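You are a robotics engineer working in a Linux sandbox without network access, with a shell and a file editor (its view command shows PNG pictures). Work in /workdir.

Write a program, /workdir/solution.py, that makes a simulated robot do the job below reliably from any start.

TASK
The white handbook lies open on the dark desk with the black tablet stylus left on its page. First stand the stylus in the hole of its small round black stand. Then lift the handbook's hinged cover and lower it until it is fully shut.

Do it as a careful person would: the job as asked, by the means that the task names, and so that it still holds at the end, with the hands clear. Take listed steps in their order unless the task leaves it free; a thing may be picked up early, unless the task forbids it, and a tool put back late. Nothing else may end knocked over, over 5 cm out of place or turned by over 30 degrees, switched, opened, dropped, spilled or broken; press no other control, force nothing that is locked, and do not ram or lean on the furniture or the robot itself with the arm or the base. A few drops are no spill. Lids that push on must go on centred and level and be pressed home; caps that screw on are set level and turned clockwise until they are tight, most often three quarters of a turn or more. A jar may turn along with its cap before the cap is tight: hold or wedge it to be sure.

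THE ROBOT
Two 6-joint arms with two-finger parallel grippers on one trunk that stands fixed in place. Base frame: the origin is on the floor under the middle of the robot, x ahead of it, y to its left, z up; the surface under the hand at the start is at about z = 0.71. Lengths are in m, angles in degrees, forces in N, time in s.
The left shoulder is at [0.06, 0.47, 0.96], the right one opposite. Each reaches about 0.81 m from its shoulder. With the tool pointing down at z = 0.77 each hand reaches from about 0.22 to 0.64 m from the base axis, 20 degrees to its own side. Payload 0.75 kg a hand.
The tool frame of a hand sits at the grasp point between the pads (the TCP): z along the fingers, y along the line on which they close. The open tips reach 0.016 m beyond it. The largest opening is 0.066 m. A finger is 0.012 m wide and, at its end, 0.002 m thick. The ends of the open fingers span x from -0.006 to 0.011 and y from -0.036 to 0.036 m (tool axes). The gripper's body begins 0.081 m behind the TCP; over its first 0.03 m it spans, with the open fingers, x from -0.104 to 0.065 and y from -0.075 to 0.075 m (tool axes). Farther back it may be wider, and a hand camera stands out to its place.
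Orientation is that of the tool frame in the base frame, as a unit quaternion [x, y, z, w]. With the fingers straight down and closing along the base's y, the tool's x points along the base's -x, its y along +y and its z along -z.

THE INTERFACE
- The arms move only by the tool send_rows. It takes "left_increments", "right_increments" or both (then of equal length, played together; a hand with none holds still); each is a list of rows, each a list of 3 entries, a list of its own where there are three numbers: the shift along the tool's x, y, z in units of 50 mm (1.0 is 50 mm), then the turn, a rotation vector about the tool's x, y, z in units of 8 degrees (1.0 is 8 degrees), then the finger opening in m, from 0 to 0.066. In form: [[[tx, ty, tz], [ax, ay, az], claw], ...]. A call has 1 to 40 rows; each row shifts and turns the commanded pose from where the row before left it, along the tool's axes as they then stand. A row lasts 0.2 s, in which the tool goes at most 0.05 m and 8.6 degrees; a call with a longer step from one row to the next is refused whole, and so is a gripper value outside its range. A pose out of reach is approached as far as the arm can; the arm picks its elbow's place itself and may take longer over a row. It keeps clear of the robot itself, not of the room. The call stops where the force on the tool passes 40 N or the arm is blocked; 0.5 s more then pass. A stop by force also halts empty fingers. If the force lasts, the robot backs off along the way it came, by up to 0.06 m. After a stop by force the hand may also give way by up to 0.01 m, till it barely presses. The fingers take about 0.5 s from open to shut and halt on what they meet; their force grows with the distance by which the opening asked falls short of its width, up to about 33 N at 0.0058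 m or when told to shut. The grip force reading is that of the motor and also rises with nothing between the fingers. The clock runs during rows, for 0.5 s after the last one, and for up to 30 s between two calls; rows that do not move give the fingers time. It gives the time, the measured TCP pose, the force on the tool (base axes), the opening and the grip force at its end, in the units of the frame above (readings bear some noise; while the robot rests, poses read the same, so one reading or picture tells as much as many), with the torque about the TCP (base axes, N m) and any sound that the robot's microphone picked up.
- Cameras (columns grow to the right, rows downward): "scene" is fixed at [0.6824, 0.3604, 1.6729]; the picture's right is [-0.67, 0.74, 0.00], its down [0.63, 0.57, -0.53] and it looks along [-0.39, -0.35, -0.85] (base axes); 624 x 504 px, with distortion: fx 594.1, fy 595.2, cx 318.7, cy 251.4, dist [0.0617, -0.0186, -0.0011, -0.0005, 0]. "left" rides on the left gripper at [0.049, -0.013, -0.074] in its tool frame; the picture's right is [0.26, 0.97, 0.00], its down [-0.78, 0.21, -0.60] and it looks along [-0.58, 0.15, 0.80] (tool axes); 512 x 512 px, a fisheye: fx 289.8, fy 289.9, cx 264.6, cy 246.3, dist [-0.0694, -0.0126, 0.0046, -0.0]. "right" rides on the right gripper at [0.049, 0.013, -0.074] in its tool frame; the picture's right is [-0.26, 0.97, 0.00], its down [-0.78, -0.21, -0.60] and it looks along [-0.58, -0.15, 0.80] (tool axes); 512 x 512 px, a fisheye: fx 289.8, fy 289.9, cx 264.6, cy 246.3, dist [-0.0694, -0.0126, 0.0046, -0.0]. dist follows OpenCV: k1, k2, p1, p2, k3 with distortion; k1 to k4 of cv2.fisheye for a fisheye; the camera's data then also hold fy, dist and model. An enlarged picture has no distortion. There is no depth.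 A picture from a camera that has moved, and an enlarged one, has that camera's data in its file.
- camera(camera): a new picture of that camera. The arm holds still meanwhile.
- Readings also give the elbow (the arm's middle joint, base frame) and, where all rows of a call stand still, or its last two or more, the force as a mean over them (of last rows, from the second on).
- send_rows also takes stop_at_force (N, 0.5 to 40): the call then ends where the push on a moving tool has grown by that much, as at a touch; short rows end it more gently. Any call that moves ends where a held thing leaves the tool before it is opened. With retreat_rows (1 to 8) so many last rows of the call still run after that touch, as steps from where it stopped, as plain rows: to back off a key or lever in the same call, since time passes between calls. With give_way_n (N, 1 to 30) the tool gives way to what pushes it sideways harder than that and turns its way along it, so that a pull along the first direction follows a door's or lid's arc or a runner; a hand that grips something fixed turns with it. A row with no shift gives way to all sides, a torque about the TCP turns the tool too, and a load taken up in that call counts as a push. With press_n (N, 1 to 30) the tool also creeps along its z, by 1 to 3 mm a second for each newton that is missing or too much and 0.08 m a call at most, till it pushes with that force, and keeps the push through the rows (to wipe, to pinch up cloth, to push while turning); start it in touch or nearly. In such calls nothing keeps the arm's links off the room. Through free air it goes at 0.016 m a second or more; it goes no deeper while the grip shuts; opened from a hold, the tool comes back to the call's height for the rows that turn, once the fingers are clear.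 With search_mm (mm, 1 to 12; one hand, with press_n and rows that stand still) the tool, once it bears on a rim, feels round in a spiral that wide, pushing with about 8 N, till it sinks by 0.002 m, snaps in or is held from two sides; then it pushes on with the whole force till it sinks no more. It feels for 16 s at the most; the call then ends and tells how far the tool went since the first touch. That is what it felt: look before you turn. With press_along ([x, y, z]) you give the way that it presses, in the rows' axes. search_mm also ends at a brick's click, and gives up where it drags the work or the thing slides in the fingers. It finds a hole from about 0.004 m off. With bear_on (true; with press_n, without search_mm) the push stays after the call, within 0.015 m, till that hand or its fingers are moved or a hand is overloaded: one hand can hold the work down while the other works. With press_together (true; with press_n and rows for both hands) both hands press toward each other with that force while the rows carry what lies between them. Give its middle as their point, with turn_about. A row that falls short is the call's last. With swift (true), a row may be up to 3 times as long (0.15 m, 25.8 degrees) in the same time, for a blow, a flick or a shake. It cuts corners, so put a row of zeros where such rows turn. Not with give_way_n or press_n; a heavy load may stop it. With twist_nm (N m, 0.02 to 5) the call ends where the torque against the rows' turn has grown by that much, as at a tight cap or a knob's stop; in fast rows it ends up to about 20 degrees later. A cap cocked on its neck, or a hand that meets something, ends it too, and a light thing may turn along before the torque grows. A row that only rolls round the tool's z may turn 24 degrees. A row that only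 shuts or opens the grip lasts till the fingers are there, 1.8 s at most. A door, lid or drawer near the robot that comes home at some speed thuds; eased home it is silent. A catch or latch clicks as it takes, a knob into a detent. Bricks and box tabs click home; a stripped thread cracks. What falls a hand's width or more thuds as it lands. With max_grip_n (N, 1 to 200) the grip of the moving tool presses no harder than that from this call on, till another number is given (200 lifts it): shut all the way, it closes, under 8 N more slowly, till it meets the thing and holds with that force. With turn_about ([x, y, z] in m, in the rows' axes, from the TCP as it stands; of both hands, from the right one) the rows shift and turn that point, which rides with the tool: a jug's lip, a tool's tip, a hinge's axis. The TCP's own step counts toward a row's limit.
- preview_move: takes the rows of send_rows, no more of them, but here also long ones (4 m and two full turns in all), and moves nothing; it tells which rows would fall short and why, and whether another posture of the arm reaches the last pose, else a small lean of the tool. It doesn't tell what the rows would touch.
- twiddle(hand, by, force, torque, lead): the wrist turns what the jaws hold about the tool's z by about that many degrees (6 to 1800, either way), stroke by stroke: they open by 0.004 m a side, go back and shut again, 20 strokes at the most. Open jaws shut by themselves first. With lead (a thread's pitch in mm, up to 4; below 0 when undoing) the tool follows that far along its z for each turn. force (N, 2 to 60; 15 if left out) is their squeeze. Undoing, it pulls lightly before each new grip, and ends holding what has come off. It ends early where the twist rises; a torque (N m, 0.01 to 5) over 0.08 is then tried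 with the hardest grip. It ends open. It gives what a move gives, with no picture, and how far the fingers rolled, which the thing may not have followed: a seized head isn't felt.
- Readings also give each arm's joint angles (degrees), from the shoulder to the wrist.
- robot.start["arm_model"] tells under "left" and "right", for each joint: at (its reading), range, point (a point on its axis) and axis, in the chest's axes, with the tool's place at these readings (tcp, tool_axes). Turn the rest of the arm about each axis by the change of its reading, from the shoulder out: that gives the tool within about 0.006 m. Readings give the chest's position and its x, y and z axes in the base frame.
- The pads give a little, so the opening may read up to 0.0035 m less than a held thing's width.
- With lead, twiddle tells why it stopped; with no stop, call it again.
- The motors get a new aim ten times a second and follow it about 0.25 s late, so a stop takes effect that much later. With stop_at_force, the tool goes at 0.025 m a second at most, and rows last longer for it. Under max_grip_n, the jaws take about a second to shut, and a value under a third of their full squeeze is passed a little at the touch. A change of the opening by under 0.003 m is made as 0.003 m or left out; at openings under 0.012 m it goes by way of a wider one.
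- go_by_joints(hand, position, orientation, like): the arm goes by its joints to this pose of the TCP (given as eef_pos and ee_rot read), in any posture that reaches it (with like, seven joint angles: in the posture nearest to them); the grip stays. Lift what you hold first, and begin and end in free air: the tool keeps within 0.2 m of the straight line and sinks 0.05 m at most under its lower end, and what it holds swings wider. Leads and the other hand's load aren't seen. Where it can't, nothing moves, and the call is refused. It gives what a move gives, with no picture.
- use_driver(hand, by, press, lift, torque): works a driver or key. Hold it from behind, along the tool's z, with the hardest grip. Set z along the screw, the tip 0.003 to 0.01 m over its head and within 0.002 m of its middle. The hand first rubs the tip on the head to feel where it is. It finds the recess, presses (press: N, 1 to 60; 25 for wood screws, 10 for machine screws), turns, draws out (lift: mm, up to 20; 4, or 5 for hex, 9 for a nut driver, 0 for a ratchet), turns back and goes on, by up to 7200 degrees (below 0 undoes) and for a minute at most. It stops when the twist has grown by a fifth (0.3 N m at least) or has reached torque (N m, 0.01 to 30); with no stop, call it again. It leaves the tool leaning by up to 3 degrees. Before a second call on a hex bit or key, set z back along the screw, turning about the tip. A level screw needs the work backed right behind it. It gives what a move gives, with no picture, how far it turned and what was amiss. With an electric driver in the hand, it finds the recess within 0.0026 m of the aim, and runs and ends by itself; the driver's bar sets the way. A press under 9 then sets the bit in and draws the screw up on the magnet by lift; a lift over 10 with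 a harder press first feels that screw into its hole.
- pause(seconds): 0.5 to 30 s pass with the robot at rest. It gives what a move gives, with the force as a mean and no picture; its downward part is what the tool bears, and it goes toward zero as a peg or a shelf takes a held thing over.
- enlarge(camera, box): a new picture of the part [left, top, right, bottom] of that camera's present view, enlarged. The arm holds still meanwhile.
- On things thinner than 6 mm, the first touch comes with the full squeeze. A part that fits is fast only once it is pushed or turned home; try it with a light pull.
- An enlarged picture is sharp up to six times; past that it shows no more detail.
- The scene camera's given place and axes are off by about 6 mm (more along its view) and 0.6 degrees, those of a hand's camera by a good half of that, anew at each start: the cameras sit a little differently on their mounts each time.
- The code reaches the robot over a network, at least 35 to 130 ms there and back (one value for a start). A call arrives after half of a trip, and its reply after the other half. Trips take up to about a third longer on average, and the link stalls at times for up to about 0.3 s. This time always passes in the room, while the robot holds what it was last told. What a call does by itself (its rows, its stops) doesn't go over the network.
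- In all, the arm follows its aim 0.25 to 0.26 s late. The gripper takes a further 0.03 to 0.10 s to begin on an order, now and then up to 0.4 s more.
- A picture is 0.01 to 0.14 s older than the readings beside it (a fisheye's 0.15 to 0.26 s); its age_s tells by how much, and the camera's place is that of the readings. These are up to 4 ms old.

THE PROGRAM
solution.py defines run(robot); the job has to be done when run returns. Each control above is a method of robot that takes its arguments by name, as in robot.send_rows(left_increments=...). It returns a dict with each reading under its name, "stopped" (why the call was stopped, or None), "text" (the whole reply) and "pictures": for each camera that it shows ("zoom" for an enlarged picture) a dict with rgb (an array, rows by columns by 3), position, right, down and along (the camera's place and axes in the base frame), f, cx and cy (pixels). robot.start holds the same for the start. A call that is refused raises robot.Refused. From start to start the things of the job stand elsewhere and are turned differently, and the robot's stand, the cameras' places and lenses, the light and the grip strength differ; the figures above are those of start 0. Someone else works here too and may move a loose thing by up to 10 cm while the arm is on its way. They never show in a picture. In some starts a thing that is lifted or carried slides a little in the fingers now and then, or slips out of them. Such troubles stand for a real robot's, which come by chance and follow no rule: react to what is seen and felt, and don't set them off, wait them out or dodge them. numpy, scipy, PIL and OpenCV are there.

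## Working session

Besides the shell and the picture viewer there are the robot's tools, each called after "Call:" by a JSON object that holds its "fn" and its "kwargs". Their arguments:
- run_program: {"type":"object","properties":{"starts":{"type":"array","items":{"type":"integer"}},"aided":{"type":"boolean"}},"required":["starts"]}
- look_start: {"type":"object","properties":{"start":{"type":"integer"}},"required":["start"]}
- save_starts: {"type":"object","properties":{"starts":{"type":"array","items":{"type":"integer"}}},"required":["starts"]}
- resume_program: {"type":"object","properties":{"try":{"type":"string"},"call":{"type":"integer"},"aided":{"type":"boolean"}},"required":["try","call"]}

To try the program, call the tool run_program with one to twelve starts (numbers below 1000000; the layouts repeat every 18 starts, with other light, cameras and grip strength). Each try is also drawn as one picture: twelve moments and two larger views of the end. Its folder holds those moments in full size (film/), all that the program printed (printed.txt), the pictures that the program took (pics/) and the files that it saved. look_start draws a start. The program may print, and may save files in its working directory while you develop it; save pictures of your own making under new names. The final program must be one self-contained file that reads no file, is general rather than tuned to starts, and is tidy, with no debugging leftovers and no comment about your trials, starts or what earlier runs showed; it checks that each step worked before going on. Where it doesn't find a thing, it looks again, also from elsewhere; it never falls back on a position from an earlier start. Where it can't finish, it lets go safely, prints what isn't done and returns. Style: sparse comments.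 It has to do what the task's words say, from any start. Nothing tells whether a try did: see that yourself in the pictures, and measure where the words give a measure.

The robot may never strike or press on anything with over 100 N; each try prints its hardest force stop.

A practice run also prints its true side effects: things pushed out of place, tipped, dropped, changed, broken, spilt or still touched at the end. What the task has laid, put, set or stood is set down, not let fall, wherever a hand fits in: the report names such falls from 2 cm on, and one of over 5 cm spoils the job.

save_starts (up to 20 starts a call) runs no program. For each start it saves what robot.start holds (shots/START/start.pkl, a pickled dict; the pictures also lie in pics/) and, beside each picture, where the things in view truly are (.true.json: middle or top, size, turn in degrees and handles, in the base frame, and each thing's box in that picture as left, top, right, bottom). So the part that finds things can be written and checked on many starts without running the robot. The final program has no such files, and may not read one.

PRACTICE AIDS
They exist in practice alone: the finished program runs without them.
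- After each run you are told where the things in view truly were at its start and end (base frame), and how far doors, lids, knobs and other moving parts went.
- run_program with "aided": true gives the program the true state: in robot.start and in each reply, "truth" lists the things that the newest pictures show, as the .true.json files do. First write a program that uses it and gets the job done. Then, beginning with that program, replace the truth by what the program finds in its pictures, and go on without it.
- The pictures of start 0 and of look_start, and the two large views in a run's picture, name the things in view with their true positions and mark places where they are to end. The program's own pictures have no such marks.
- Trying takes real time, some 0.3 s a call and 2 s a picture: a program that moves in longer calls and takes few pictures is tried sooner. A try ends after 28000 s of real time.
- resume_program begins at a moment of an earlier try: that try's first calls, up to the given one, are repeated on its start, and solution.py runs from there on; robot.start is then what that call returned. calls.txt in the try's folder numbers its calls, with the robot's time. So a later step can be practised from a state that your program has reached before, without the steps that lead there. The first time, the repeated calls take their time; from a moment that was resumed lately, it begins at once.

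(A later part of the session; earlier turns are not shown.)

Call:
{"fn": "run_program", "kwargs": {"starts": [207,206], "aided": true}}

```text
start 207: the program ran to its end; ended at 319 s after 234 calls; force stops 0; side effects: none; picture: runs/031_start207/film.png
truly, at the start (base frame, m): stylus middle [0.294, -0.038, 0.73], turned -90.0 degrees; pen stand middle [0.243, -0.171, 0.723], turned -89.0 degrees; handbook cover middle [0.34, 0.219, 0.744], turned to 170.0 degrees (shut 0.0, open 170.0); handbook middle [0.34, 0.0, 0.717], turned -90.0 degrees; low c piano key middle [0.526, -0.122, 0.734], turned to -0.0 degrees (shut 0.0, open 4.0); low d piano key middle [0.525, -0.145, 0.734], turned to -0.0 degrees (shut 0.0, open 4.0); low e piano key middle [0.533, -0.167, 0.734], turned to -0.0 degrees (shut 0.0, open 4.0); low c sharp piano key middle [0.548, -0.131, 0.739], turned to -0.0 degrees (shut 0.0, open 4.0); low d sharp piano key middle [0.551, -0.152, 0.739], turned to -0.0 degrees (shut 0.0, open 4.0); low f piano key middle [0.535, -0.185, 0.734], turned to -0.0 degrees (shut 0.0, open 4.0); low g piano key middle [0.534, -0.208, 0.734], turned to -0.0 degrees (shut 0.0, open 4.0); low f sharp piano key middle [0.557, -0.194, 0.739], turned to -0.0 degrees (shut 0.0, open 4.0); low a piano key middle [0.537, -0.23, 0.734], turned to -0.0 degrees (shut 0.0, open 4.0); low g sharp piano key middle [0.56, -0.215, 0.739], turned to -0.0 degrees (shut 0.0, open 4.0); low b piano key middle [0.545, -0.252, 0.734], turned to -0.0 degrees (shut 0.0, open 4.0); low a sharp piano key middle [0.563, -0.237, 0.739], turned to -0.0 degrees (shut 0.0, open 4.0)
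truly, at the end (base frame, m): stylus middle [0.237, -0.171, 0.79], turned -157.0 degrees; pen stand middle [0.242, -0.166, 0.723], turned -85.0 degrees; handbook cover middle [0.34, -0.001, 0.725], turned to -0.0 degrees (shut 0.0, open 170.0); felt cleaning block middle [0.51, 0.2, 0.726], turned -78.0 degrees; test button middle [0.532, 0.335, 0.746], slid to -0.0 (shut 0.0, open 0.002); low a piano key middle [0.537, -0.23, 0.734], turned to -0.0 degrees (shut 0.0, open 4.0); low g piano key middle [0.534, -0.208, 0.734], turned to -0.0 degrees (shut 0.0, open 4.0); low b piano key middle [0.545, -0.252, 0.734], turned to -0.0 degrees (shut 0.0, open 4.0); low f piano key middle [0.535, -0.185, 0.734], turned to -0.0 degrees (shut 0.0, open 4.0); high c piano key middle [0.548, -0.27, 0.734], turned to -0.0 degrees (shut 0.0, open 4.0); high d piano key middle [0.546, -0.293, 0.734], turned to -0.0 degrees (shut 0.0, open 4.0); low e piano key middle [0.533, -0.167, 0.734], turned to -0.0 degrees (shut 0.0, open 4.0); low d piano key middle [0.525, -0.145, 0.734], turned to -0.0 degrees (shut 0.0, open 4.0); low g sharp piano key middle [0.56, -0.215, 0.739], turned to -0.0 degrees (shut 0.0, open 4.0); low a sharp piano key middle [0.563, -0.237, 0.739], turned to -0.0 degrees (shut 0.0, open 4.0); low f sharp piano key middle [0.557, -0.194, 0.739], turned to -0.0 degrees (shut 0.0, open 4.0)
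truly, parts that move: handbook cover turns from 0 (shut) to 170 (open) degrees: 170 at the start, -0 to 170 on the way, -0 at the end; low c piano key turns from 0 (shut) to 4 (open) degrees: -0 at the start, -0 to -0 on the way, -0 at the end; low d piano key turns from 0 (shut) to 4 (open) degrees: -0 at the start, -0 to -0 on the way, -0 at the end; low e piano key turns from 0 (shut) to 4 (open) degrees: -0 at the start, -0 to -0 on the way, -0 at the end; low c sharp piano key turns from 0 (shut) to 4 (open) degrees: -0 at the start, -0 to -0 on the way, -0 at the end; low d sharp piano key turns from 0 (shut) to 4 (open) degrees: -0 at the start, -0 to -0 on the way, -0 at the end; low f piano key turns from 0 (shut) to 4 (open) degrees: -0 at the start, -0 to -0 on the way, -0 at the end; low g piano key turns from 0 (shut) to 4 (open) degrees: -0 at the start, -0 to -0 on the way, -0 at the end
NOTE 274.6 heard thud

start 206: the program ran to its end; ended at 257 s after 196 calls; force stops 0; side effects: none; picture: runs/031_start206/film.png
truly, at the start (base frame, m): stylus middle [0.344, -0.038, 0.73], turned -90.0 degrees; pen stand middle [0.428, -0.183, 0.723], turned 30.0 degrees; handbook cover middle [0.39, 0.219, 0.744], turned to 170.0 degrees (shut 0.0, open 170.0); handbook middle [0.39, 0.0, 0.717], turned -90.0 degrees; low d piano key middle [0.575, -0.145, 0.734], turned to -0.0 degrees (shut 0.0, open 4.0); low c piano key middle [0.576, -0.122, 0.734], turned to -0.0 degrees (shut 0.0, open 4.0); low e piano key middle [0.583, -0.167, 0.734], turned to -0.0 degrees (shut 0.0, open 4.0); low f piano key middle [0.585, -0.185, 0.734], turned to -0.0 degrees (shut 0.0, open 4.0); low c sharp piano key middle [0.598, -0.131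, 0.739], turned to -0.0 degrees (shut 0.0, open 4.0); low g piano key middle [0.584, -0.208, 0.734], turned to -0.0 degrees (shut 0.0, open 4.0); low d sharp piano key middle [0.601, -0.152, 0.739], turned to -0.0 degrees (shut 0.0, open 4.0); low a piano key middle [0.587, -0.23, 0.734], turned to -0.0 degrees (shut 0.0, open 4.0); low f sharp piano key middle [0.607, -0.194, 0.739], turned to -0.0 degrees (shut 0.0, open 4.0); low g sharp piano key middle [0.61, -0.215, 0.739], turned to -0.0 degrees (shut 0.0, open 4.0); low b piano key middle [0.595, -0.252, 0.734], turned to -0.0 degrees (shut 0.0, open 4.0); low a sharp piano key middle [0.613, -0.237, 0.739], turned to -0.0 degrees (shut 0.0, open 4.0)
truly, at the end (base frame, m): stylus middle [0.427, -0.189, 0.79], turned -171.0 degrees; pen stand middle [0.429, -0.183, 0.723], turned 30.0 degrees; handbook cover middle [0.39, -0.001, 0.725], turned to -0.0 degrees (shut 0.0, open 170.0); felt cleaning block middle [0.56, 0.2, 0.726], turned -78.0 degrees; test button middle [0.582, 0.335, 0.746], slid to -0.0 (shut 0.0, open 0.002); low g piano key middle [0.584, -0.208, 0.734], turned to -0.0 degrees (shut 0.0, open 4.0); low a piano key middle [0.587, -0.23, 0.734], turned to -0.0 degrees (shut 0.0, open 4.0); cord tester middle [0.6, 0.335, 0.726], turned -90.0 degrees; low f piano key middle [0.585, -0.185, 0.734], turned to -0.0 degrees (shut 0.0, open 4.0); low d piano key middle [0.575, -0.145, 0.734], turned to -0.0 degrees (shut 0.0, open 4.0); handbook middle [0.39, 0.0, 0.717], turned -90.0 degrees; low e piano key middle [0.583, -0.167, 0.734], turned to -0.0 degrees (shut 0.0, open 4.0); low b piano key middle [0.595, -0.252, 0.734], turned to -0.0 degrees (shut 0.0, open 4.0); high c piano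 key middle [0.598, -0.27, 0.734], turned to -0.0 degrees (shut 0.0, open 4.0); low c piano key middle [0.576, -0.122, 0.734], turned to -0.0 degrees (shut 0.0, open 4.0); high d piano key middle [0.596, -0.293, 0.734], turned to -0.0 degrees (shut 0.0, open 4.0)
truly, parts that move: handbook cover turns from 0 (shut) to 170 (open) degrees: 170 at the start, -0 to 170 on the way, -0 at the end; low d piano key turns from 0 (shut) to 4 (open) degrees: -0 at the start, -0 to -0 on the way, -0 at the end; low c piano key turns from 0 (shut) to 4 (open) degrees: -0 at the start, -0 to -0 on the way, -0 at the end; low e piano key turns from 0 (shut) to 4 (open) degrees: -0 at the start, -0 to -0 on the way, -0 at the end; low f piano key turns from 0 (shut) to 4 (open) degrees: -0 at the start, -0 to -0 on the way, -0 at the end; low c sharp piano key turns from 0 (shut) to 4 (open) degrees: -0 at the start, -0 to -0 on the way, -0 at the end; low g piano key turns from 0 (shut) to 4 (open) degrees: -0 at the start, -0 to -0 on the way, -0 at the end; low d sharp piano key turns from 0 (shut) to 4 (open) degrees: -0 at the start, -0 to -0 on the way, -0 at the end
NOTE 215.2 heard thud
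```

```bash
cd /workdir; grep -a -E "localise|cover plan|BAD" runs/031_start207/log.txt | head -80; ls runs/031_start207 | head -100
```

```text
[3]   localise left [10.5  4.4 -3.8] [0.6 0.2 1.2] [ 0  5  0 23 20  8] err [10.1  6.  -3.9] [0.6 0.2 1.2] 
[5]   localise right [ 6.2  2.6 -5.6] [-2.5 -5.5  1.6] [17 22 15  1  0  0] err [13.5  0.8 -0.3] [-2.5 -5.5  1.6] 
[10]   localise right [-2.1  0.6  1.8] [ 2.6 -0.   3.2] [20  0 11  0 15  0] err [11.9  7.5  1.2] [ 0.3 -5.7  4.6] 
[17]   localise right [-4.7 -5.7  7.6] [7.3 3.6 1.1] [ 0 12  0 23  6 24] err [-3.1 16.9 19.6] [ 8.2 -0.9  5.5] 
[20]   localise left [ 4.7 -1.4 -1.5] [ 0.6  1.3 -0.9] [11 20 18  4  8  0] err [12.5  5.  -6.3] [1.2 1.5 0.3] 
[25]   localise left [ 0.8 -1.4  1.1] [-0.  -0.1  0.1] [15 21 19  4  8  0] err [13.5  3.6 -5.2] [1.1 1.4 0.4] 
[28]   localise left [ 2.1 -1.3  1.3] [0.2 0.3 0.9] [13 24 17  0  0  0] err [16.2  2.9 -4.2] [1.3 1.7 1.3] 
[31]   localise left [-0.5  0.7  0.8] [-0.7  0.8 -0.9] [18 23 21  5  9  0] err [14.   2.7 -2.8] [0.6 2.5 0.5] 
[35]   localise left [ 0.   0.1 -0.5] [ 0.3 -0.2  0.1] [22 24 20  3 11  0] err [14.2  3.2 -3.5] [0.9 2.4 0.6] 
   cover plan -0.075 0.015 0.0
[38]   localise left [ 3.9 -3.4  2.5] [-3.3 -1.1  0.1] [21 23 14 12  0  0] err [19.2 -2.8  3. ] [-2.4  1.3  0.6] 
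[39]   localise left [ 0.2 -2.4  1.4] [-0.  -0.3 -0. ] [22 22 21 15  2  0] err [19.6 -5.3  4.7] [-2.4  1.   0.6] 
[40]   localise left [ 1.  -2.4  1.5] [-0.1 -0.8  1.1] [21 19 18 21 22 17] err [22.3 -6.8  6.9] [-2.5  0.2  1.6] 
[41]   localise left [ 1.2 -0.9 -0.5] [ 0.3 -0.2  0.7] [22 23  3 22 22 21] err [24.3 -6.9  6.2] [-2.2 -0.   2.3] 
[42]   localise right [-6.9  1.1 -2.9] [7.7 2.7 7.3] [ 0  0  3  0 11 20] err [-19.7  30.8  22.1] [16.1  2.  12.5] 
[43]   localise right [-3.6 -0.1 -4.4] [-3.2 -1.7  0.8] [ 0  0  1  0  7 23] err [-22.2  28.   16.5] [12.7  0.8 13.5] 
[44]   localise right [ 1.8 -2.2  0.1] [-4.1 -4.8 -9.2] [ 0  0  8  0 16  0] err [-8.8 13.2 17.9] [ 8.  -4.5  4.8] 
[45]   localise right [ 0. -0.  0.] [-0.5 -0.2  1.2] [ 0  0  0  0 19  0] err [-8.8 13.2 17.9] [ 8.  -4.5  4.8] BAD
   cover plan -0.075 0.015 0.0
[47]   localise left [-2.1  1.6  0.2] [ 0.4  1.5 -1.6] [22 23 22 16  4  0] err [19.3 -6.2  4.9] [-1.8  1.5  0.7] 
[48]   localise left [-0.2  1.2 -0.8] [-0.1 -0.  -0. ] [22 24 24 15  4  0] err [19.1 -5.2  4.3] [-1.9  1.5  0.7] 
[49]   localise left [ 1.1 -1.8  1.3] [-0.5 -1.3  1. ] [19 20 20 22 24 17] err [22.2 -6.6  7.2] [-2.5  0.2  1.6] 
[50]   localise left [ 1.5 -1.3 -0.7] [ 0.3 -0.3  0.7] [23 17  4 23 22 21] err [24.6 -7.   6.3] [-2.1 -0.1  2.3] 
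[51]   localise right [-3.6  1.2 -0. ] [7.6 5.6 6.9] [ 0  0  2  0 14 19] err [-24.6  26.9  21.3] [16.1  1.3 11. ] 
[52]   localise right [-1.2  0.1 -1.5] [-3.4 -1.4  1.4] [ 0  0  3  0  5 21] err [-25.6  24.6  18. ] [12.5  0.4 12.6] 
[53]   localise right [ 2.  -2.1  0.3] [-4.  -5.1 -8.6] [ 0  0  9  0 15  0] err [-12.1  10.7  19.9] [ 8.  -5.1  4.6] 
[54]   localise right [ 0. -0.  0.] [-0.5 -0.3  1.1] [ 0  0  0  0 20  0] err [-12.1  10.7  19.9] [ 8.  -5.1  4.6] BAD
   cover plan -0.075 0.015 0.0
[56]   localise left [-2.6  1.3  0.1] [ 0.4  1.6 -1.7] [23 22 23 16  5  0] err [19.  -6.6  4.9] [-1.7  1.5  0.7] 
[57]   localise left [ 0.   0.7 -0.4] [-0.2 -0.1 -0.1] [21 22 24 15  4  0] err [19.  -6.1  4.7] [-2.   1.4  0.6] 
[58]   localise left [ 1.3 -0.7  1.7] [-0.6 -1.3  0.9] [21 22 22 22 23 17] err [22.2 -6.6  8. ] [-2.5  0.1  1.5] 
[59]   localise left [ 1.6 -1.1 -1.2] [ 0.3 -0.2  0.8] [19 23  2 19 23 21] err [24.7 -6.7  6.6] [-2.2 -0.1  2.3] 
[60]   localise right [ 2.1  4.5 -2.1] [-11.2   3.5  -0.7] [13  0 19  0 11  0] err [-13.4   2.2   6.9] [-3.1 -1.2  4.1] 
[61]   localise right [  1.9   1.9 -14.2] [-0.6  0.8  1.1] [ 8  0 21  7 13 24] err [-13.2   4.3  -8.5] [-3.7 -0.4  5.2] 
[62]   localise right [ 4.1  3.6 -4.2] [-0.2 -2.6 -2.9] [ 1  7  0 16 23 23] err [ -4.1   5.2 -10.7] [-4.  -2.8  2.2] 
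[63]   localise right [ 0.2  0.1 -1.2] [-0.3 -0.1 -0.1] [ 0 10  0 22 21 22] err [ -3.8   5.  -12.1] [-4.2 -2.9  2.1] 
[64]   localise left [-0.   0.3 -0.4] [0.  0.1 0. ] [21 21  1 22 23 21] err [24.6 -6.4  6.1] [-2.2  0.   2.3] 
[66]   localise left [-0.9  1.3 -5.3] [3.4 1.4 0.1] [ 8 22 14  0  0  0] err [16.6 -0.8 -3.9] [1.4 2.8 0.8] 
calls.txt
film
film.png
fit001.jpg
fit002.jpg
fit003.jpg
fit004.jpg
fit005.jpg
fit006.jpg
fit007.jpg
fit008.jpg
fit009.jpg
fit010.jpg
fit011.jpg
fit012.jpg
fit013.jpg
fit014.jpg
fit015.jpg
fit016.jpg
fit017.jpg
fit018.jpg
fit019.jpg
fit020.jpg
fit021.jpg
fit022.jpg
fit023.jpg
fit024.jpg
fit025.jpg
fit026.jpg
fit027.jpg
fit028.jpg
fit029.jpg
fit030.jpg
fit031.jpg
fit032.jpg
fit033.jpg
fit034.jpg
fit035.jpg
fit036.jpg
fit037.jpg
fit038.jpg
fit039.jpg
fit040.jpg
fit041.jpg
fit042.jpg
fit043.jpg
fit044.jpg
fit045.jpg
fit046.jpg
fit047.jpg
fit048.jpg
fit049.jpg
fit050.jpg
fit051.jpg
fit052.jpg
fit053.jpg
fit054.jpg
fit055.jpg
fit056.jpg
fit057.jpg
fit058.jpg
fit059.jpg
fit060.jpg
fit061.jpg
fit062.jpg
fit063.jpg
fit064.jpg
fit065.jpg
fit066.jpg
fit067.jpg
log.txt
pics
printed.txt
solution.py
```

```bash
cd /workdir; wc -l dev/main.py; sed -n 1,420p dev/main.py
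```

```text
1284 dev/main.py
"""Stands the stylus in its stand, then shuts the handbook."""
import copy
import itertools
from operator import itemgetter

import cv2
import numpy as np
from scipy.optimize import least_squares
from scipy.spatial.transform import Rotation

X, Y, Z = np.eye(3)
DOWN = np.diag([-1.0, 1.0, -1.0])

DESK = 0.71
PAGE = DESK + 0.0135
BOOK_WIDTH, BOOK_LENGTH = 0.2, 0.22
HINGE = np.array([0, BOOK_LENGTH / 2, PAGE + 0.002])
COVER_OPEN = 170.0
STAND_TOP, HOLE_BOTTOM = DESK + 0.03, DESK + 0.0035
STYLUS_LENGTH, STYLUS_RADIUS = 0.153, 0.006
# Distances from the nib, and the radii there.
STYLUS_SHAPE = np.array([[0, 4, 5, 11, 15, 26, 32, 50, 70, 86, 87, 130, 145, 146, 151.5, 153],
                         [0.4, 0.7, 1.4, 4.5, 5.3, 5.4, 6.6, 6.2, 6.0, 5.9, 5.4, 5.4, 4.5, 3.3, 3.2, 1.7]]) / 1000
STATIONS = np.r_[5:14:1.5, 16:84:4, 91:144:5, 148, 150, 152.3] / 1000

SIDES = ("left", "right")
SHOULDERS = {"left": np.array([0.06, 0.47, 0.96]), "right": np.array([0.06, -0.47, 0.96])}
UPPER_ARM, FOREARM, HAND, STRETCH = 0.3059, 0.3, 0.2, 0.592
OPEN, AJAR = 0.066, 0.034
PAD = np.array([0.006, 0, 0.0115])
FINGERTIP = np.array([0.005, OPEN / 2, 0.016])
GRIPPER_BOXES = np.array([[[-0.012, -0.045, -0.03], [0.02, 0.045, 0.016]],
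                          [[-0.028, -0.058, -0.081], [0.028, 0.058, -0.03]],
                          [[-0.033, -0.075, -0.11], [0.033, 0.075, -0.081]],
                          [[0.033, -0.025, -0.095], [0.065, 0.025, -0.074]],
                          [[-0.104, -0.024, -0.145], [-0.03, 0.024, -0.105]],
                          [[-0.035, -0.04, -0.235], [0.035, 0.04, -0.11]]])
TRAVEL = 1.0


class Unfinished(Exception):
    pass


def norm(v):
    return np.linalg.norm(v, axis=-1)


def unit(v):
    return v / (norm(v)[..., None] + 1e-12)


def clipped(v, limit):
    return unit(v) * min(norm(v), limit)


def spin(vector):
    return cv2.Rodrigues(np.asarray(vector, float))[0]


def rot(axis, degrees):
    return spin(np.radians(degrees) * axis)


def turn_between(R0, R1):
    return Rotation.from_matrix(R1 @ R0.T).as_rotvec()


def bearing(v):
    return np.degrees(np.arctan2(v[1], v[0]))


def at_height(p, z):
    return np.array([p[0], p[1], z])


def grid(*axes):
    return np.array(list(itertools.product(*axes)), float)


def steps(limit, step):
    return np.arange(-limit, limit + step / 2, step)


PLATFORM = np.concatenate([grid([0.178], steps(0.6, 0.015), [0.775, 0.795, 0.815, 0.835]),
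                           grid([0.1, 0.125, 0.15], steps(0.6, 0.03), [0.835])])


class View:
    """A picture with its camera model; hidden pixels read as NaN."""

    def __init__(self, picture):
        self.rgb = picture["rgb"]
        self.gray = cv2.GaussianBlur(self.rgb.astype(np.float32).mean(2), (0, 0), 0.8)
        self.p = np.array(picture["position"], float)
        axes = np.array([picture["right"], picture["down"], picture["along"]], float)
        self.R = Rotation.from_matrix(axes.T).as_matrix()
        self.f = np.array([picture["f"], picture.get("fy", picture["f"])])
        self.c = np.array([picture["cx"], picture["cy"]])
        self.fisheye = picture.get("model") == "fisheye"
        self.k = np.array(picture.get("dist", np.zeros(5)), float)

    def moved(self, x):
        view = copy.copy(self)
        view.p, view.R = self.p + x[:3], spin(x[3:6]) @ self.R
        return view

    def tinted(self):
        """The view by colour more than by brightness: the stylus is grey, the desk and the shadows on it brown."""
        view = copy.copy(self)
        red, _, blue = cv2.split(cv2.GaussianBlur(self.rgb.astype(np.float32), (0, 0), 1.3) + 8)
        warmth = red / blue / np.median(red / blue)
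        view.gray = 100 * np.minimum(self.gray / np.nanmedian(self.gray), 2) ** 0.25 * np.clip(warmth ** 5, 0.2, 2)
        return view

    def turned(self, seems, point):
        """The view in which what seemed to lie at one place lies at another."""
        return self.moved(np.r_[0, 0, 0, np.cross(unit(seems - self.p), unit(point - self.p))])

    def project(self, points):
        q, k = (points - self.p) @ self.R, self.k
        if self.fisheye:
            r = np.hypot(q[..., 0], q[..., 1]) + 1e-12
            t = np.minimum(np.arctan2(r, q[..., 2]), 1.6)
            m = q[..., :2] * (t * np.polyval([k[3], k[2], k[1], k[0], 1], t * t) / r)[..., None]
        else:
            m = q[..., :2] / np.maximum(q[..., 2:], 1e-3)
            r2 = np.minimum((m * m).sum(-1, keepdims=True), 2.0)
            m = m * (np.polyval([k[4], k[1], k[0], 1], r2) + 2 * m @ k[[3, 2], None]) + r2 * k[[3, 2]]
        return m * self.f + self.c

    def pixels(self, length, point):
        return length * self.f[0] / norm(point - self.p)

    def box(self, points):
        """The part of the picture to enlarge so that the points are in it."""
        size, uv = np.array(self.gray.shape[::-1]), self.project(points)
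        half = size / 2 * np.clip((np.ptp(uv, axis=0) / size).max(), 1 / 6, 0.9)
        middle = np.clip((uv.min(0) + uv.max(0)) / 2, half, size - half)
        return np.r_[middle - half, middle + half].astype(int).tolist()

    def sample(self, uv):
        h, w = self.gray.shape
        u, v = uv[..., 0], uv[..., 1]
        inside = (u >= 0) & (v >= 0) & (u < w - 1) & (v < h - 1)
        u, v = np.where(inside, u, 0), np.where(inside, v, 0)
        i, j = v.astype(int), u.astype(int)
        a, b, g = v - i, u - j, self.gray
        value = (1 - a) * ((1 - b) * g[i, j] + b * g[i, j + 1]) + a * ((1 - b) * g[i + 1, j] + b * g[i + 1, j + 1])
        return np.where(inside, value, np.nan)

    def trace(self, outline):
        """Pixels of an outline and their normals toward the bright side."""
        point = outline[..., 0, :]
        uv = self.project(point)
        along = self.project(point + 1e-4 * outline[..., 1, :]) - uv
        bright = self.project(point + 1e-4 * outline[..., 2, :]) - uv
        normal = unit(along[..., ::-1] * [1, -1])
        return uv, normal * np.sign((normal * bright).sum(-1, keepdims=True))

    def contrast(self, uv, normal, gap):
        return np.log((self.sample(uv + gap * normal) + 10) / (self.sample(uv - gap * normal) + 10))

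    def score(self, outline, gap, cap):
        """From -1 to 1: how well the picture is dark on the outline's one side and bright on its other."""
        return np.nan_to_num(np.clip(self.contrast(*self.trace(outline), gap), -cap, cap)).mean(-1) / cap

    def edges(self, outline, reach, least):
        """The strongest dark-to-bright step within reach pixels of each outline point."""
        uv, normal = self.trace(outline)
        offsets = steps(reach + 1.5, 0.5)
        profile = self.sample(uv[:, None] + offsets[:, None] * normal[:, None])
        rise = np.nan_to_num(profile[:, 4:] - profile[:, :-4])
        best = 1 + (rise * np.exp(-0.3 * (offsets[2:-2] / reach) ** 2))[:, 1:-1].argmax(1)
        a, b, c = (rise[np.arange(len(uv)), best + i] for i in (-1, 0, 1))
        shift = offsets[2 + best] + 0.25 * np.clip((c - a) / np.maximum(2 * b - a - c, 1e-6), -1, 1)
        found = uv + shift[:, None] * normal
        return found, normal, (b >= a) & (b >= c) & (self.contrast(found, normal, 2.0) > least)


def fit(model, x, sigma, reaches, least):
    """Fits model(x) -> [(view, outline)] to the pictures' edges under a prior of zero mean.

    Returns x and, for each outline, which of its points lie on an edge.
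    """
    x, sigma = np.array(x, float), np.array(sigma, float)
    for reach in reaches:
        hits = [view.edges(outline, reach, least) for view, outline in model(x)]
        usable = np.concatenate([hit[2] for hit in hits])

        def misses(x):
            return np.concatenate([((view.project(outline[:, 0]) - found) * normal).sum(1)
                                   for (view, outline), (found, normal, _) in zip(model(x), hits)])

        miss = misses(x)
        slopes = np.stack([(misses(x + 0.01 * d) - miss) / 0.01 for d in np.diag(sigma)], 1)
        step, scale = np.zeros(len(x)), max(reach / 4, 0.7)
        for _ in range(6):
            weight = usable / (1 + ((miss + slopes @ step) / (1.5 * scale)) ** 2) ** 2 / (1.5 * scale) ** 2
            step = -np.linalg.solve(slopes.T @ (slopes * weight[:, None]) + np.eye(len(x)),
                                    slopes.T @ (weight * miss) + x / sigma)
        x = x + step * sigma
    seen = np.split(usable & (np.abs(misses(x)) < 1.3), np.cumsum([len(hit[2]) for hit in hits])[:-1])
    draw(model(x), seen)  #D
    return x, seen


# An outline has one row for each point: the point, the way along the edge, the way to its bright side.

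def edge(a, b, bright, n):
    a, b = np.asarray(a, float), np.asarray(b, float)
    points = a + ((np.arange(n) + 1) / (n + 1))[:, None] * (b - a)
    return np.stack([points, np.tile(b - a, (n, 1)), np.tile(bright, (n, 1))], 1)


def circle(radius, height, bright, angles):
    out = np.stack([np.cos(angles), np.sin(angles), 0 * angles], 1)
    return np.stack([radius * out + height * Z, np.cross(Z, out), bright * out], 1)


def shifted(outline, shifts):
    return outline + np.asarray(shifts)[..., None, None, :] * [[1], [0], [0]]


def finger_outline(opening):
    corners = np.array([[0.0157, 0.0128, -0.014], [0.0093, 0.0001, 0.016],
                        [-0.0003, -0.0002, 0.016], [-0.0108, 0.0025, -0.014]]) + opening / 2 * Y
    one = np.concatenate([edge(corners[0], corners[1], X + Z, 14), edge(corners[1], corners[2], -Y, 4),
                          edge(corners[2], corners[3], -Y, 14)])
    return np.concatenate([one, one * [1, -1, 1]])


def hide_gripper(view, opening):
    """Blanks the fingers and the lens's rim; the view is in the tool frame."""
    finger = np.array([[0.0095, 0, 0.016], [-0.001, 0, 0.016], [0.026, 0.024, -0.05], [0.026, 0.005, -0.05],
                       [-0.027, 0.005, -0.058], [-0.027, 0.025, -0.058], [0.028, 0.026, -0.075],
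                       [0.028, 0.005, -0.075], [-0.027, 0.005, -0.08], [-0.027, 0.025, -0.08]]) + opening / 2 * Y
    mask = np.zeros(view.gray.shape, np.uint8)
    t = np.linspace(0, 1, 9)[:, None, None, None]
    for side in (1, -1):
        points = (t * finger + (1 - t) * finger[:, None]).reshape(-1, 3) * [1, side, 1]
        if not view.fisheye:
            points = points[(points - view.p) @ view.R[:, 2] > 0.01]
        if len(points):
            cv2.fillConvexPoly(mask, cv2.convexHull(view.project(points).astype(np.int32)), 1)
    mask = cv2.dilate(mask, np.ones((7, 7), np.uint8)) > 0
    if view.fisheye:
        v, u = np.indices(mask.shape)
        mask |= np.hypot(u - view.c[0], v - view.c[1]) > 0.96 * view.f[0]
    view.gray = np.where(mask, np.nan, view.gray)


def peaks(scores, count, radius):
    scores = scores.copy()
    for _ in range(count):
        i, j = np.unravel_index(scores.argmax(), scores.shape)
        yield i, j
        scores[max(i - radius, 0):i + radius + 1, max(j - radius, 0):j + radius + 1] = -9


class Book:
    """The handbook's frame: the middle of its page block, with the hinge along x on the +y side."""

    def __init__(self, x, y, yaw):
        self.pose, self.p, self.R = np.array([x, y, yaw]), np.array([x, y, 0]), rot(Z, yaw)

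    def point(self, local):
        return self.p + local @ self.R.T

    def placed(self, outline):
        return shifted(outline @ self.R.T, self.p)

    def page(self, n=24):
        w, h = BOOK_WIDTH / 2 - 0.0005, BOOK_LENGTH / 2
        return self.placed(np.concatenate([edge([-w, -h, PAGE], [w, -h, PAGE], Y, n),
                                           edge([-w, -h, PAGE], [-w, h, PAGE], X, n),
                                           edge([w, -h, PAGE], [w, h, PAGE], -X, n)]))

    def cover(self, angle=COVER_OPEN, n=24):
        w, out = BOOK_WIDTH / 2 * X, rot(X, -angle) @ -Y
        end = HINGE + BOOK_LENGTH * out
        return self.placed(np.concatenate([edge(HINGE - w, end - w, X, n), edge(HINGE + w, end + w, -X, n),
                                           edge(end - w, end + w, -out, n)]))

    def spine(self, n=24):
        return self.placed(edge(HINGE - BOOK_WIDTH / 2 * X, HINGE + BOOK_WIDTH / 2 * X, -Y, n))

    def outline(self, n=24):
        return np.concatenate([self.page(n), self.cover(COVER_OPEN, n)])

    def top(self, point):
        """The height of what lies under a point."""
        x, y, _ = self.R.T @ (point - self.p)
        if abs(x) > BOOK_WIDTH / 2 or not -BOOK_LENGTH / 2 < y < 1.5 * BOOK_LENGTH:
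            return DESK
        return PAGE if y < HINGE[1] else HINGE[2] - (y - HINGE[1]) * np.tan(np.radians(COVER_OPEN))

    def bears(self, stylus):
        return self.top(stylus.middle) > DESK

    def rest(self, ends):
        """The heights of the two ends of a stylus that lies between them."""
        along, slopes = steps(1, 0.04), steps(0.03, 0.0003)
        under = [self.top(ends.mean(0) + t * (ends[1] - ends[0]) / 2) for t in along]
        middles = (under - np.outer(slopes, along)).max(1) + 0.001 * np.abs(slopes)
        return middles.min() + STYLUS_RADIUS + slopes[middles.argmin()] * np.array([-1, 1])


def search_book(view, around, reach):
    shifts = around + grid(steps(reach, 0.01), steps(reach, 0.01), [0])
    gap = view.pixels(0.012, at_height(around, PAGE))
    trials = [(yaw, view.score(shifted(Book(0, 0, yaw).outline(8), shifts), gap, 0.8)) for yaw in steps(40, 5)]
    yaw, scores = max(trials, key=lambda trial: trial[1].max())
    return np.r_[shifts[scores.argmax(), :2], yaw]


class Stylus:
    """The nib's place and the direction from it to the back end."""

    def __init__(self, nib, axis):
        self.nib, self.axis = nib, unit(axis)
        self.middle = self.point(STYLUS_LENGTH / 2)

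    def point(self, s):
        return self.nib + np.multiply.outer(s, self.axis)

    def moved(self, x, about=STYLUS_LENGTH / 2):
        axis = spin(x[3:6]) @ self.axis
        return Stylus(self.point(about) + x[:3] - about * axis, axis)

    def carried(self, p, R):
        return Stylus(p + R @ self.nib, R @ self.axis)

    def seen_from(self, p, R):
        return self.carried(-R.T @ p, R.T)

    def flipped(self):
        return Stylus(self.point(STYLUS_LENGTH), -self.axis)

    def outline(self, view, stations=STATIONS):
        s = stations[:, None]
        radius = np.interp(s, *STYLUS_SHAPE)
        slope = (np.interp(s + 3e-4, *STYLUS_SHAPE) - np.interp(s - 3e-4, *STYLUS_SHAPE)) / 6e-4
        centre = self.point(stations)
        sight = view.p - centre
        height = sight @ self.axis[:, None]
        toward = sight - height * self.axis
        cos = np.clip((radius + slope * height) / norm(toward)[:, None], -0.99, 0.99)
        sides = []
        for sign in (1, -1):
            out = cos * unit(toward) + sign * np.sqrt(1 - cos ** 2) * np.cross(self.axis, unit(toward))
            normal = out - slope * self.axis
            sides.append(np.stack([centre + radius * out, np.cross(normal, unit(sight)), normal], 1))
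        return np.concatenate(sides)


def stylus_candidates(view, book, count=3):
    """Long dark streaks on the desk or the book, best first."""
    cell = 0.002
    xs, ys = book.p[0] + np.arange(-0.2, 0.2, cell), book.p[1] + np.arange(-0.5, 0.36, cell)
    plane = np.stack(np.broadcast_arrays(xs[:, None], ys, PAGE + STYLUS_RADIUS), -1)
    shade = np.log(view.sample(view.project(plane)) + 10).astype(np.float32)
    yaws, scores = np.arange(0, 180, 4), []
    for yaw in yaws:
        d = rot(Z, yaw)[:2, 0]
        side = np.round(0.011 / cell * np.array([-d[1], d[0]])).astype(int)
        ridge = np.minimum(np.roll(shade, side, (0, 1)), np.roll(shade, -side, (0, 1))) - shade
        ridge = np.nan_to_num(np.clip(ridge, -0.3, 0.3) + 0.1 * np.clip(ridge, 0, 1))
        line = np.zeros((75, 75), np.float32)
        line[tuple(np.round(37 + np.outer(d, steps(35, 0.5))).astype(int))] = 1
        scores.append(cv2.filter2D(ridge, -1, line / line.sum(), borderType=cv2.BORDER_CONSTANT))
    scores = np.array(scores)[:, xs < book.p[0] + 0.14]
    for i, j in peaks(scores.max(0), count, 15):
        ends = plane[i, j] + np.outer([-0.5, 0.5], STYLUS_LENGTH * rot(Z, yaws[scores[:, i, j].argmax()]) @ X)
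        for _ in range(3):
            ends = view.p + (ends - view.p) * ((book.rest(ends) - view.p[2]) / (ends[:, 2] - view.p[2]))[:, None]
        axis = unit(ends[1] - ends[0])
        yield Stylus(ends.mean(0) - STYLUS_LENGTH / 2 * axis, axis)


def lying_sigma(stylus):
    """How far a stylus on the paper may be from a guess: little in height where it lies level."""
    level = abs(stylus.axis[2]) < 0.02 and stylus.middle[2] < PAGE + STYLUS_RADIUS + 0.002
    return [0.01, 0.01, 0.0004, 0.008, 0.008, 0.1] if level else [0.01, 0.01, 0.005, 0.08, 0.08, 0.1]


def align_stylus(view, guess, normal, limits, cap, stations=STATIONS, about=STYLUS_LENGTH / 2):
    """The best shift and turn of a stylus in a plane, within limits (along, across, degrees), and its score."""
    shifts = grid(steps(limits[0], 0.002), steps(limits[1], 0.001)) @ [guess.axis, unit(np.cross(normal, guess.axis))]
    gap, trials = np.clip(view.pixels(0.0015, guess.middle), 2, 7), []
    for turn in np.radians(steps(limits[2], 1))[:, None] * normal:
        outline = guess.moved(np.r_[0, 0, 0, turn], about).outline(view, stations)
        scores = view.score(shifted(outline, shifts), gap, cap) - 30 * norm(shifts) ** 2 - 3 * norm(turn) ** 2
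        trials.append((np.r_[shifts[scores.argmax()], turn], scores.max()))
    return max(trials, key=itemgetter(1))


def fit_on_paper(view, guess):
    """The stylus near a guess, and how well it matches (over 1 if well enough)."""
    start = guess.moved(align_stylus(view, guess, Z, (0.02, 0.008, 4), 0.8)[0])
    x, (seen,) = fit(lambda x: [(view, start.moved(x).outline(view))], np.zeros(6),
                     lying_sigma(start), (6, 4, 3, 2, 2), 0.1)
    print('   on paper', start.moved(x).middle * 1e3, round(bearing(-start.axis)), round(seen.mean(), 2))  #D
    return start.moved(x), seen.mean() / 0.5


def fit_on_desk(view, guess):
    """The same on the dark desk. A streak with something bright all along it is that thing's rim."""
    x, score = align_stylus(view.tinted(), guess, Z, (0.024, 0.01, 6), 0.15)
    outline = guess.moved(x).outline(view)
    beside = view.sample(view.project(outline[:, 0] + 0.004 * outline[:, 2])).reshape(2, -1)
    rim = (beside > 1.5 * np.nanmedian(view.gray)).mean(1).max() > 0.6
    draw([(view, outline)], [np.ones(99, bool)])  #D
    print('   on desk', guess.moved(x).middle * 1e3, round(bearing(-guess.axis)), round(score, 2), round((beside > 1.5 * np.nanmedian(view.gray)).mean(1).max(), 2))  #D
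    return guess.moved(x), 0 if rim else score / 0.85


def stand_outline(view, centre):
    """The hole (first 24 points), the bright rim and the foot."""
    around = np.linspace(0, 2 * np.pi, 24, endpoint=False)
```

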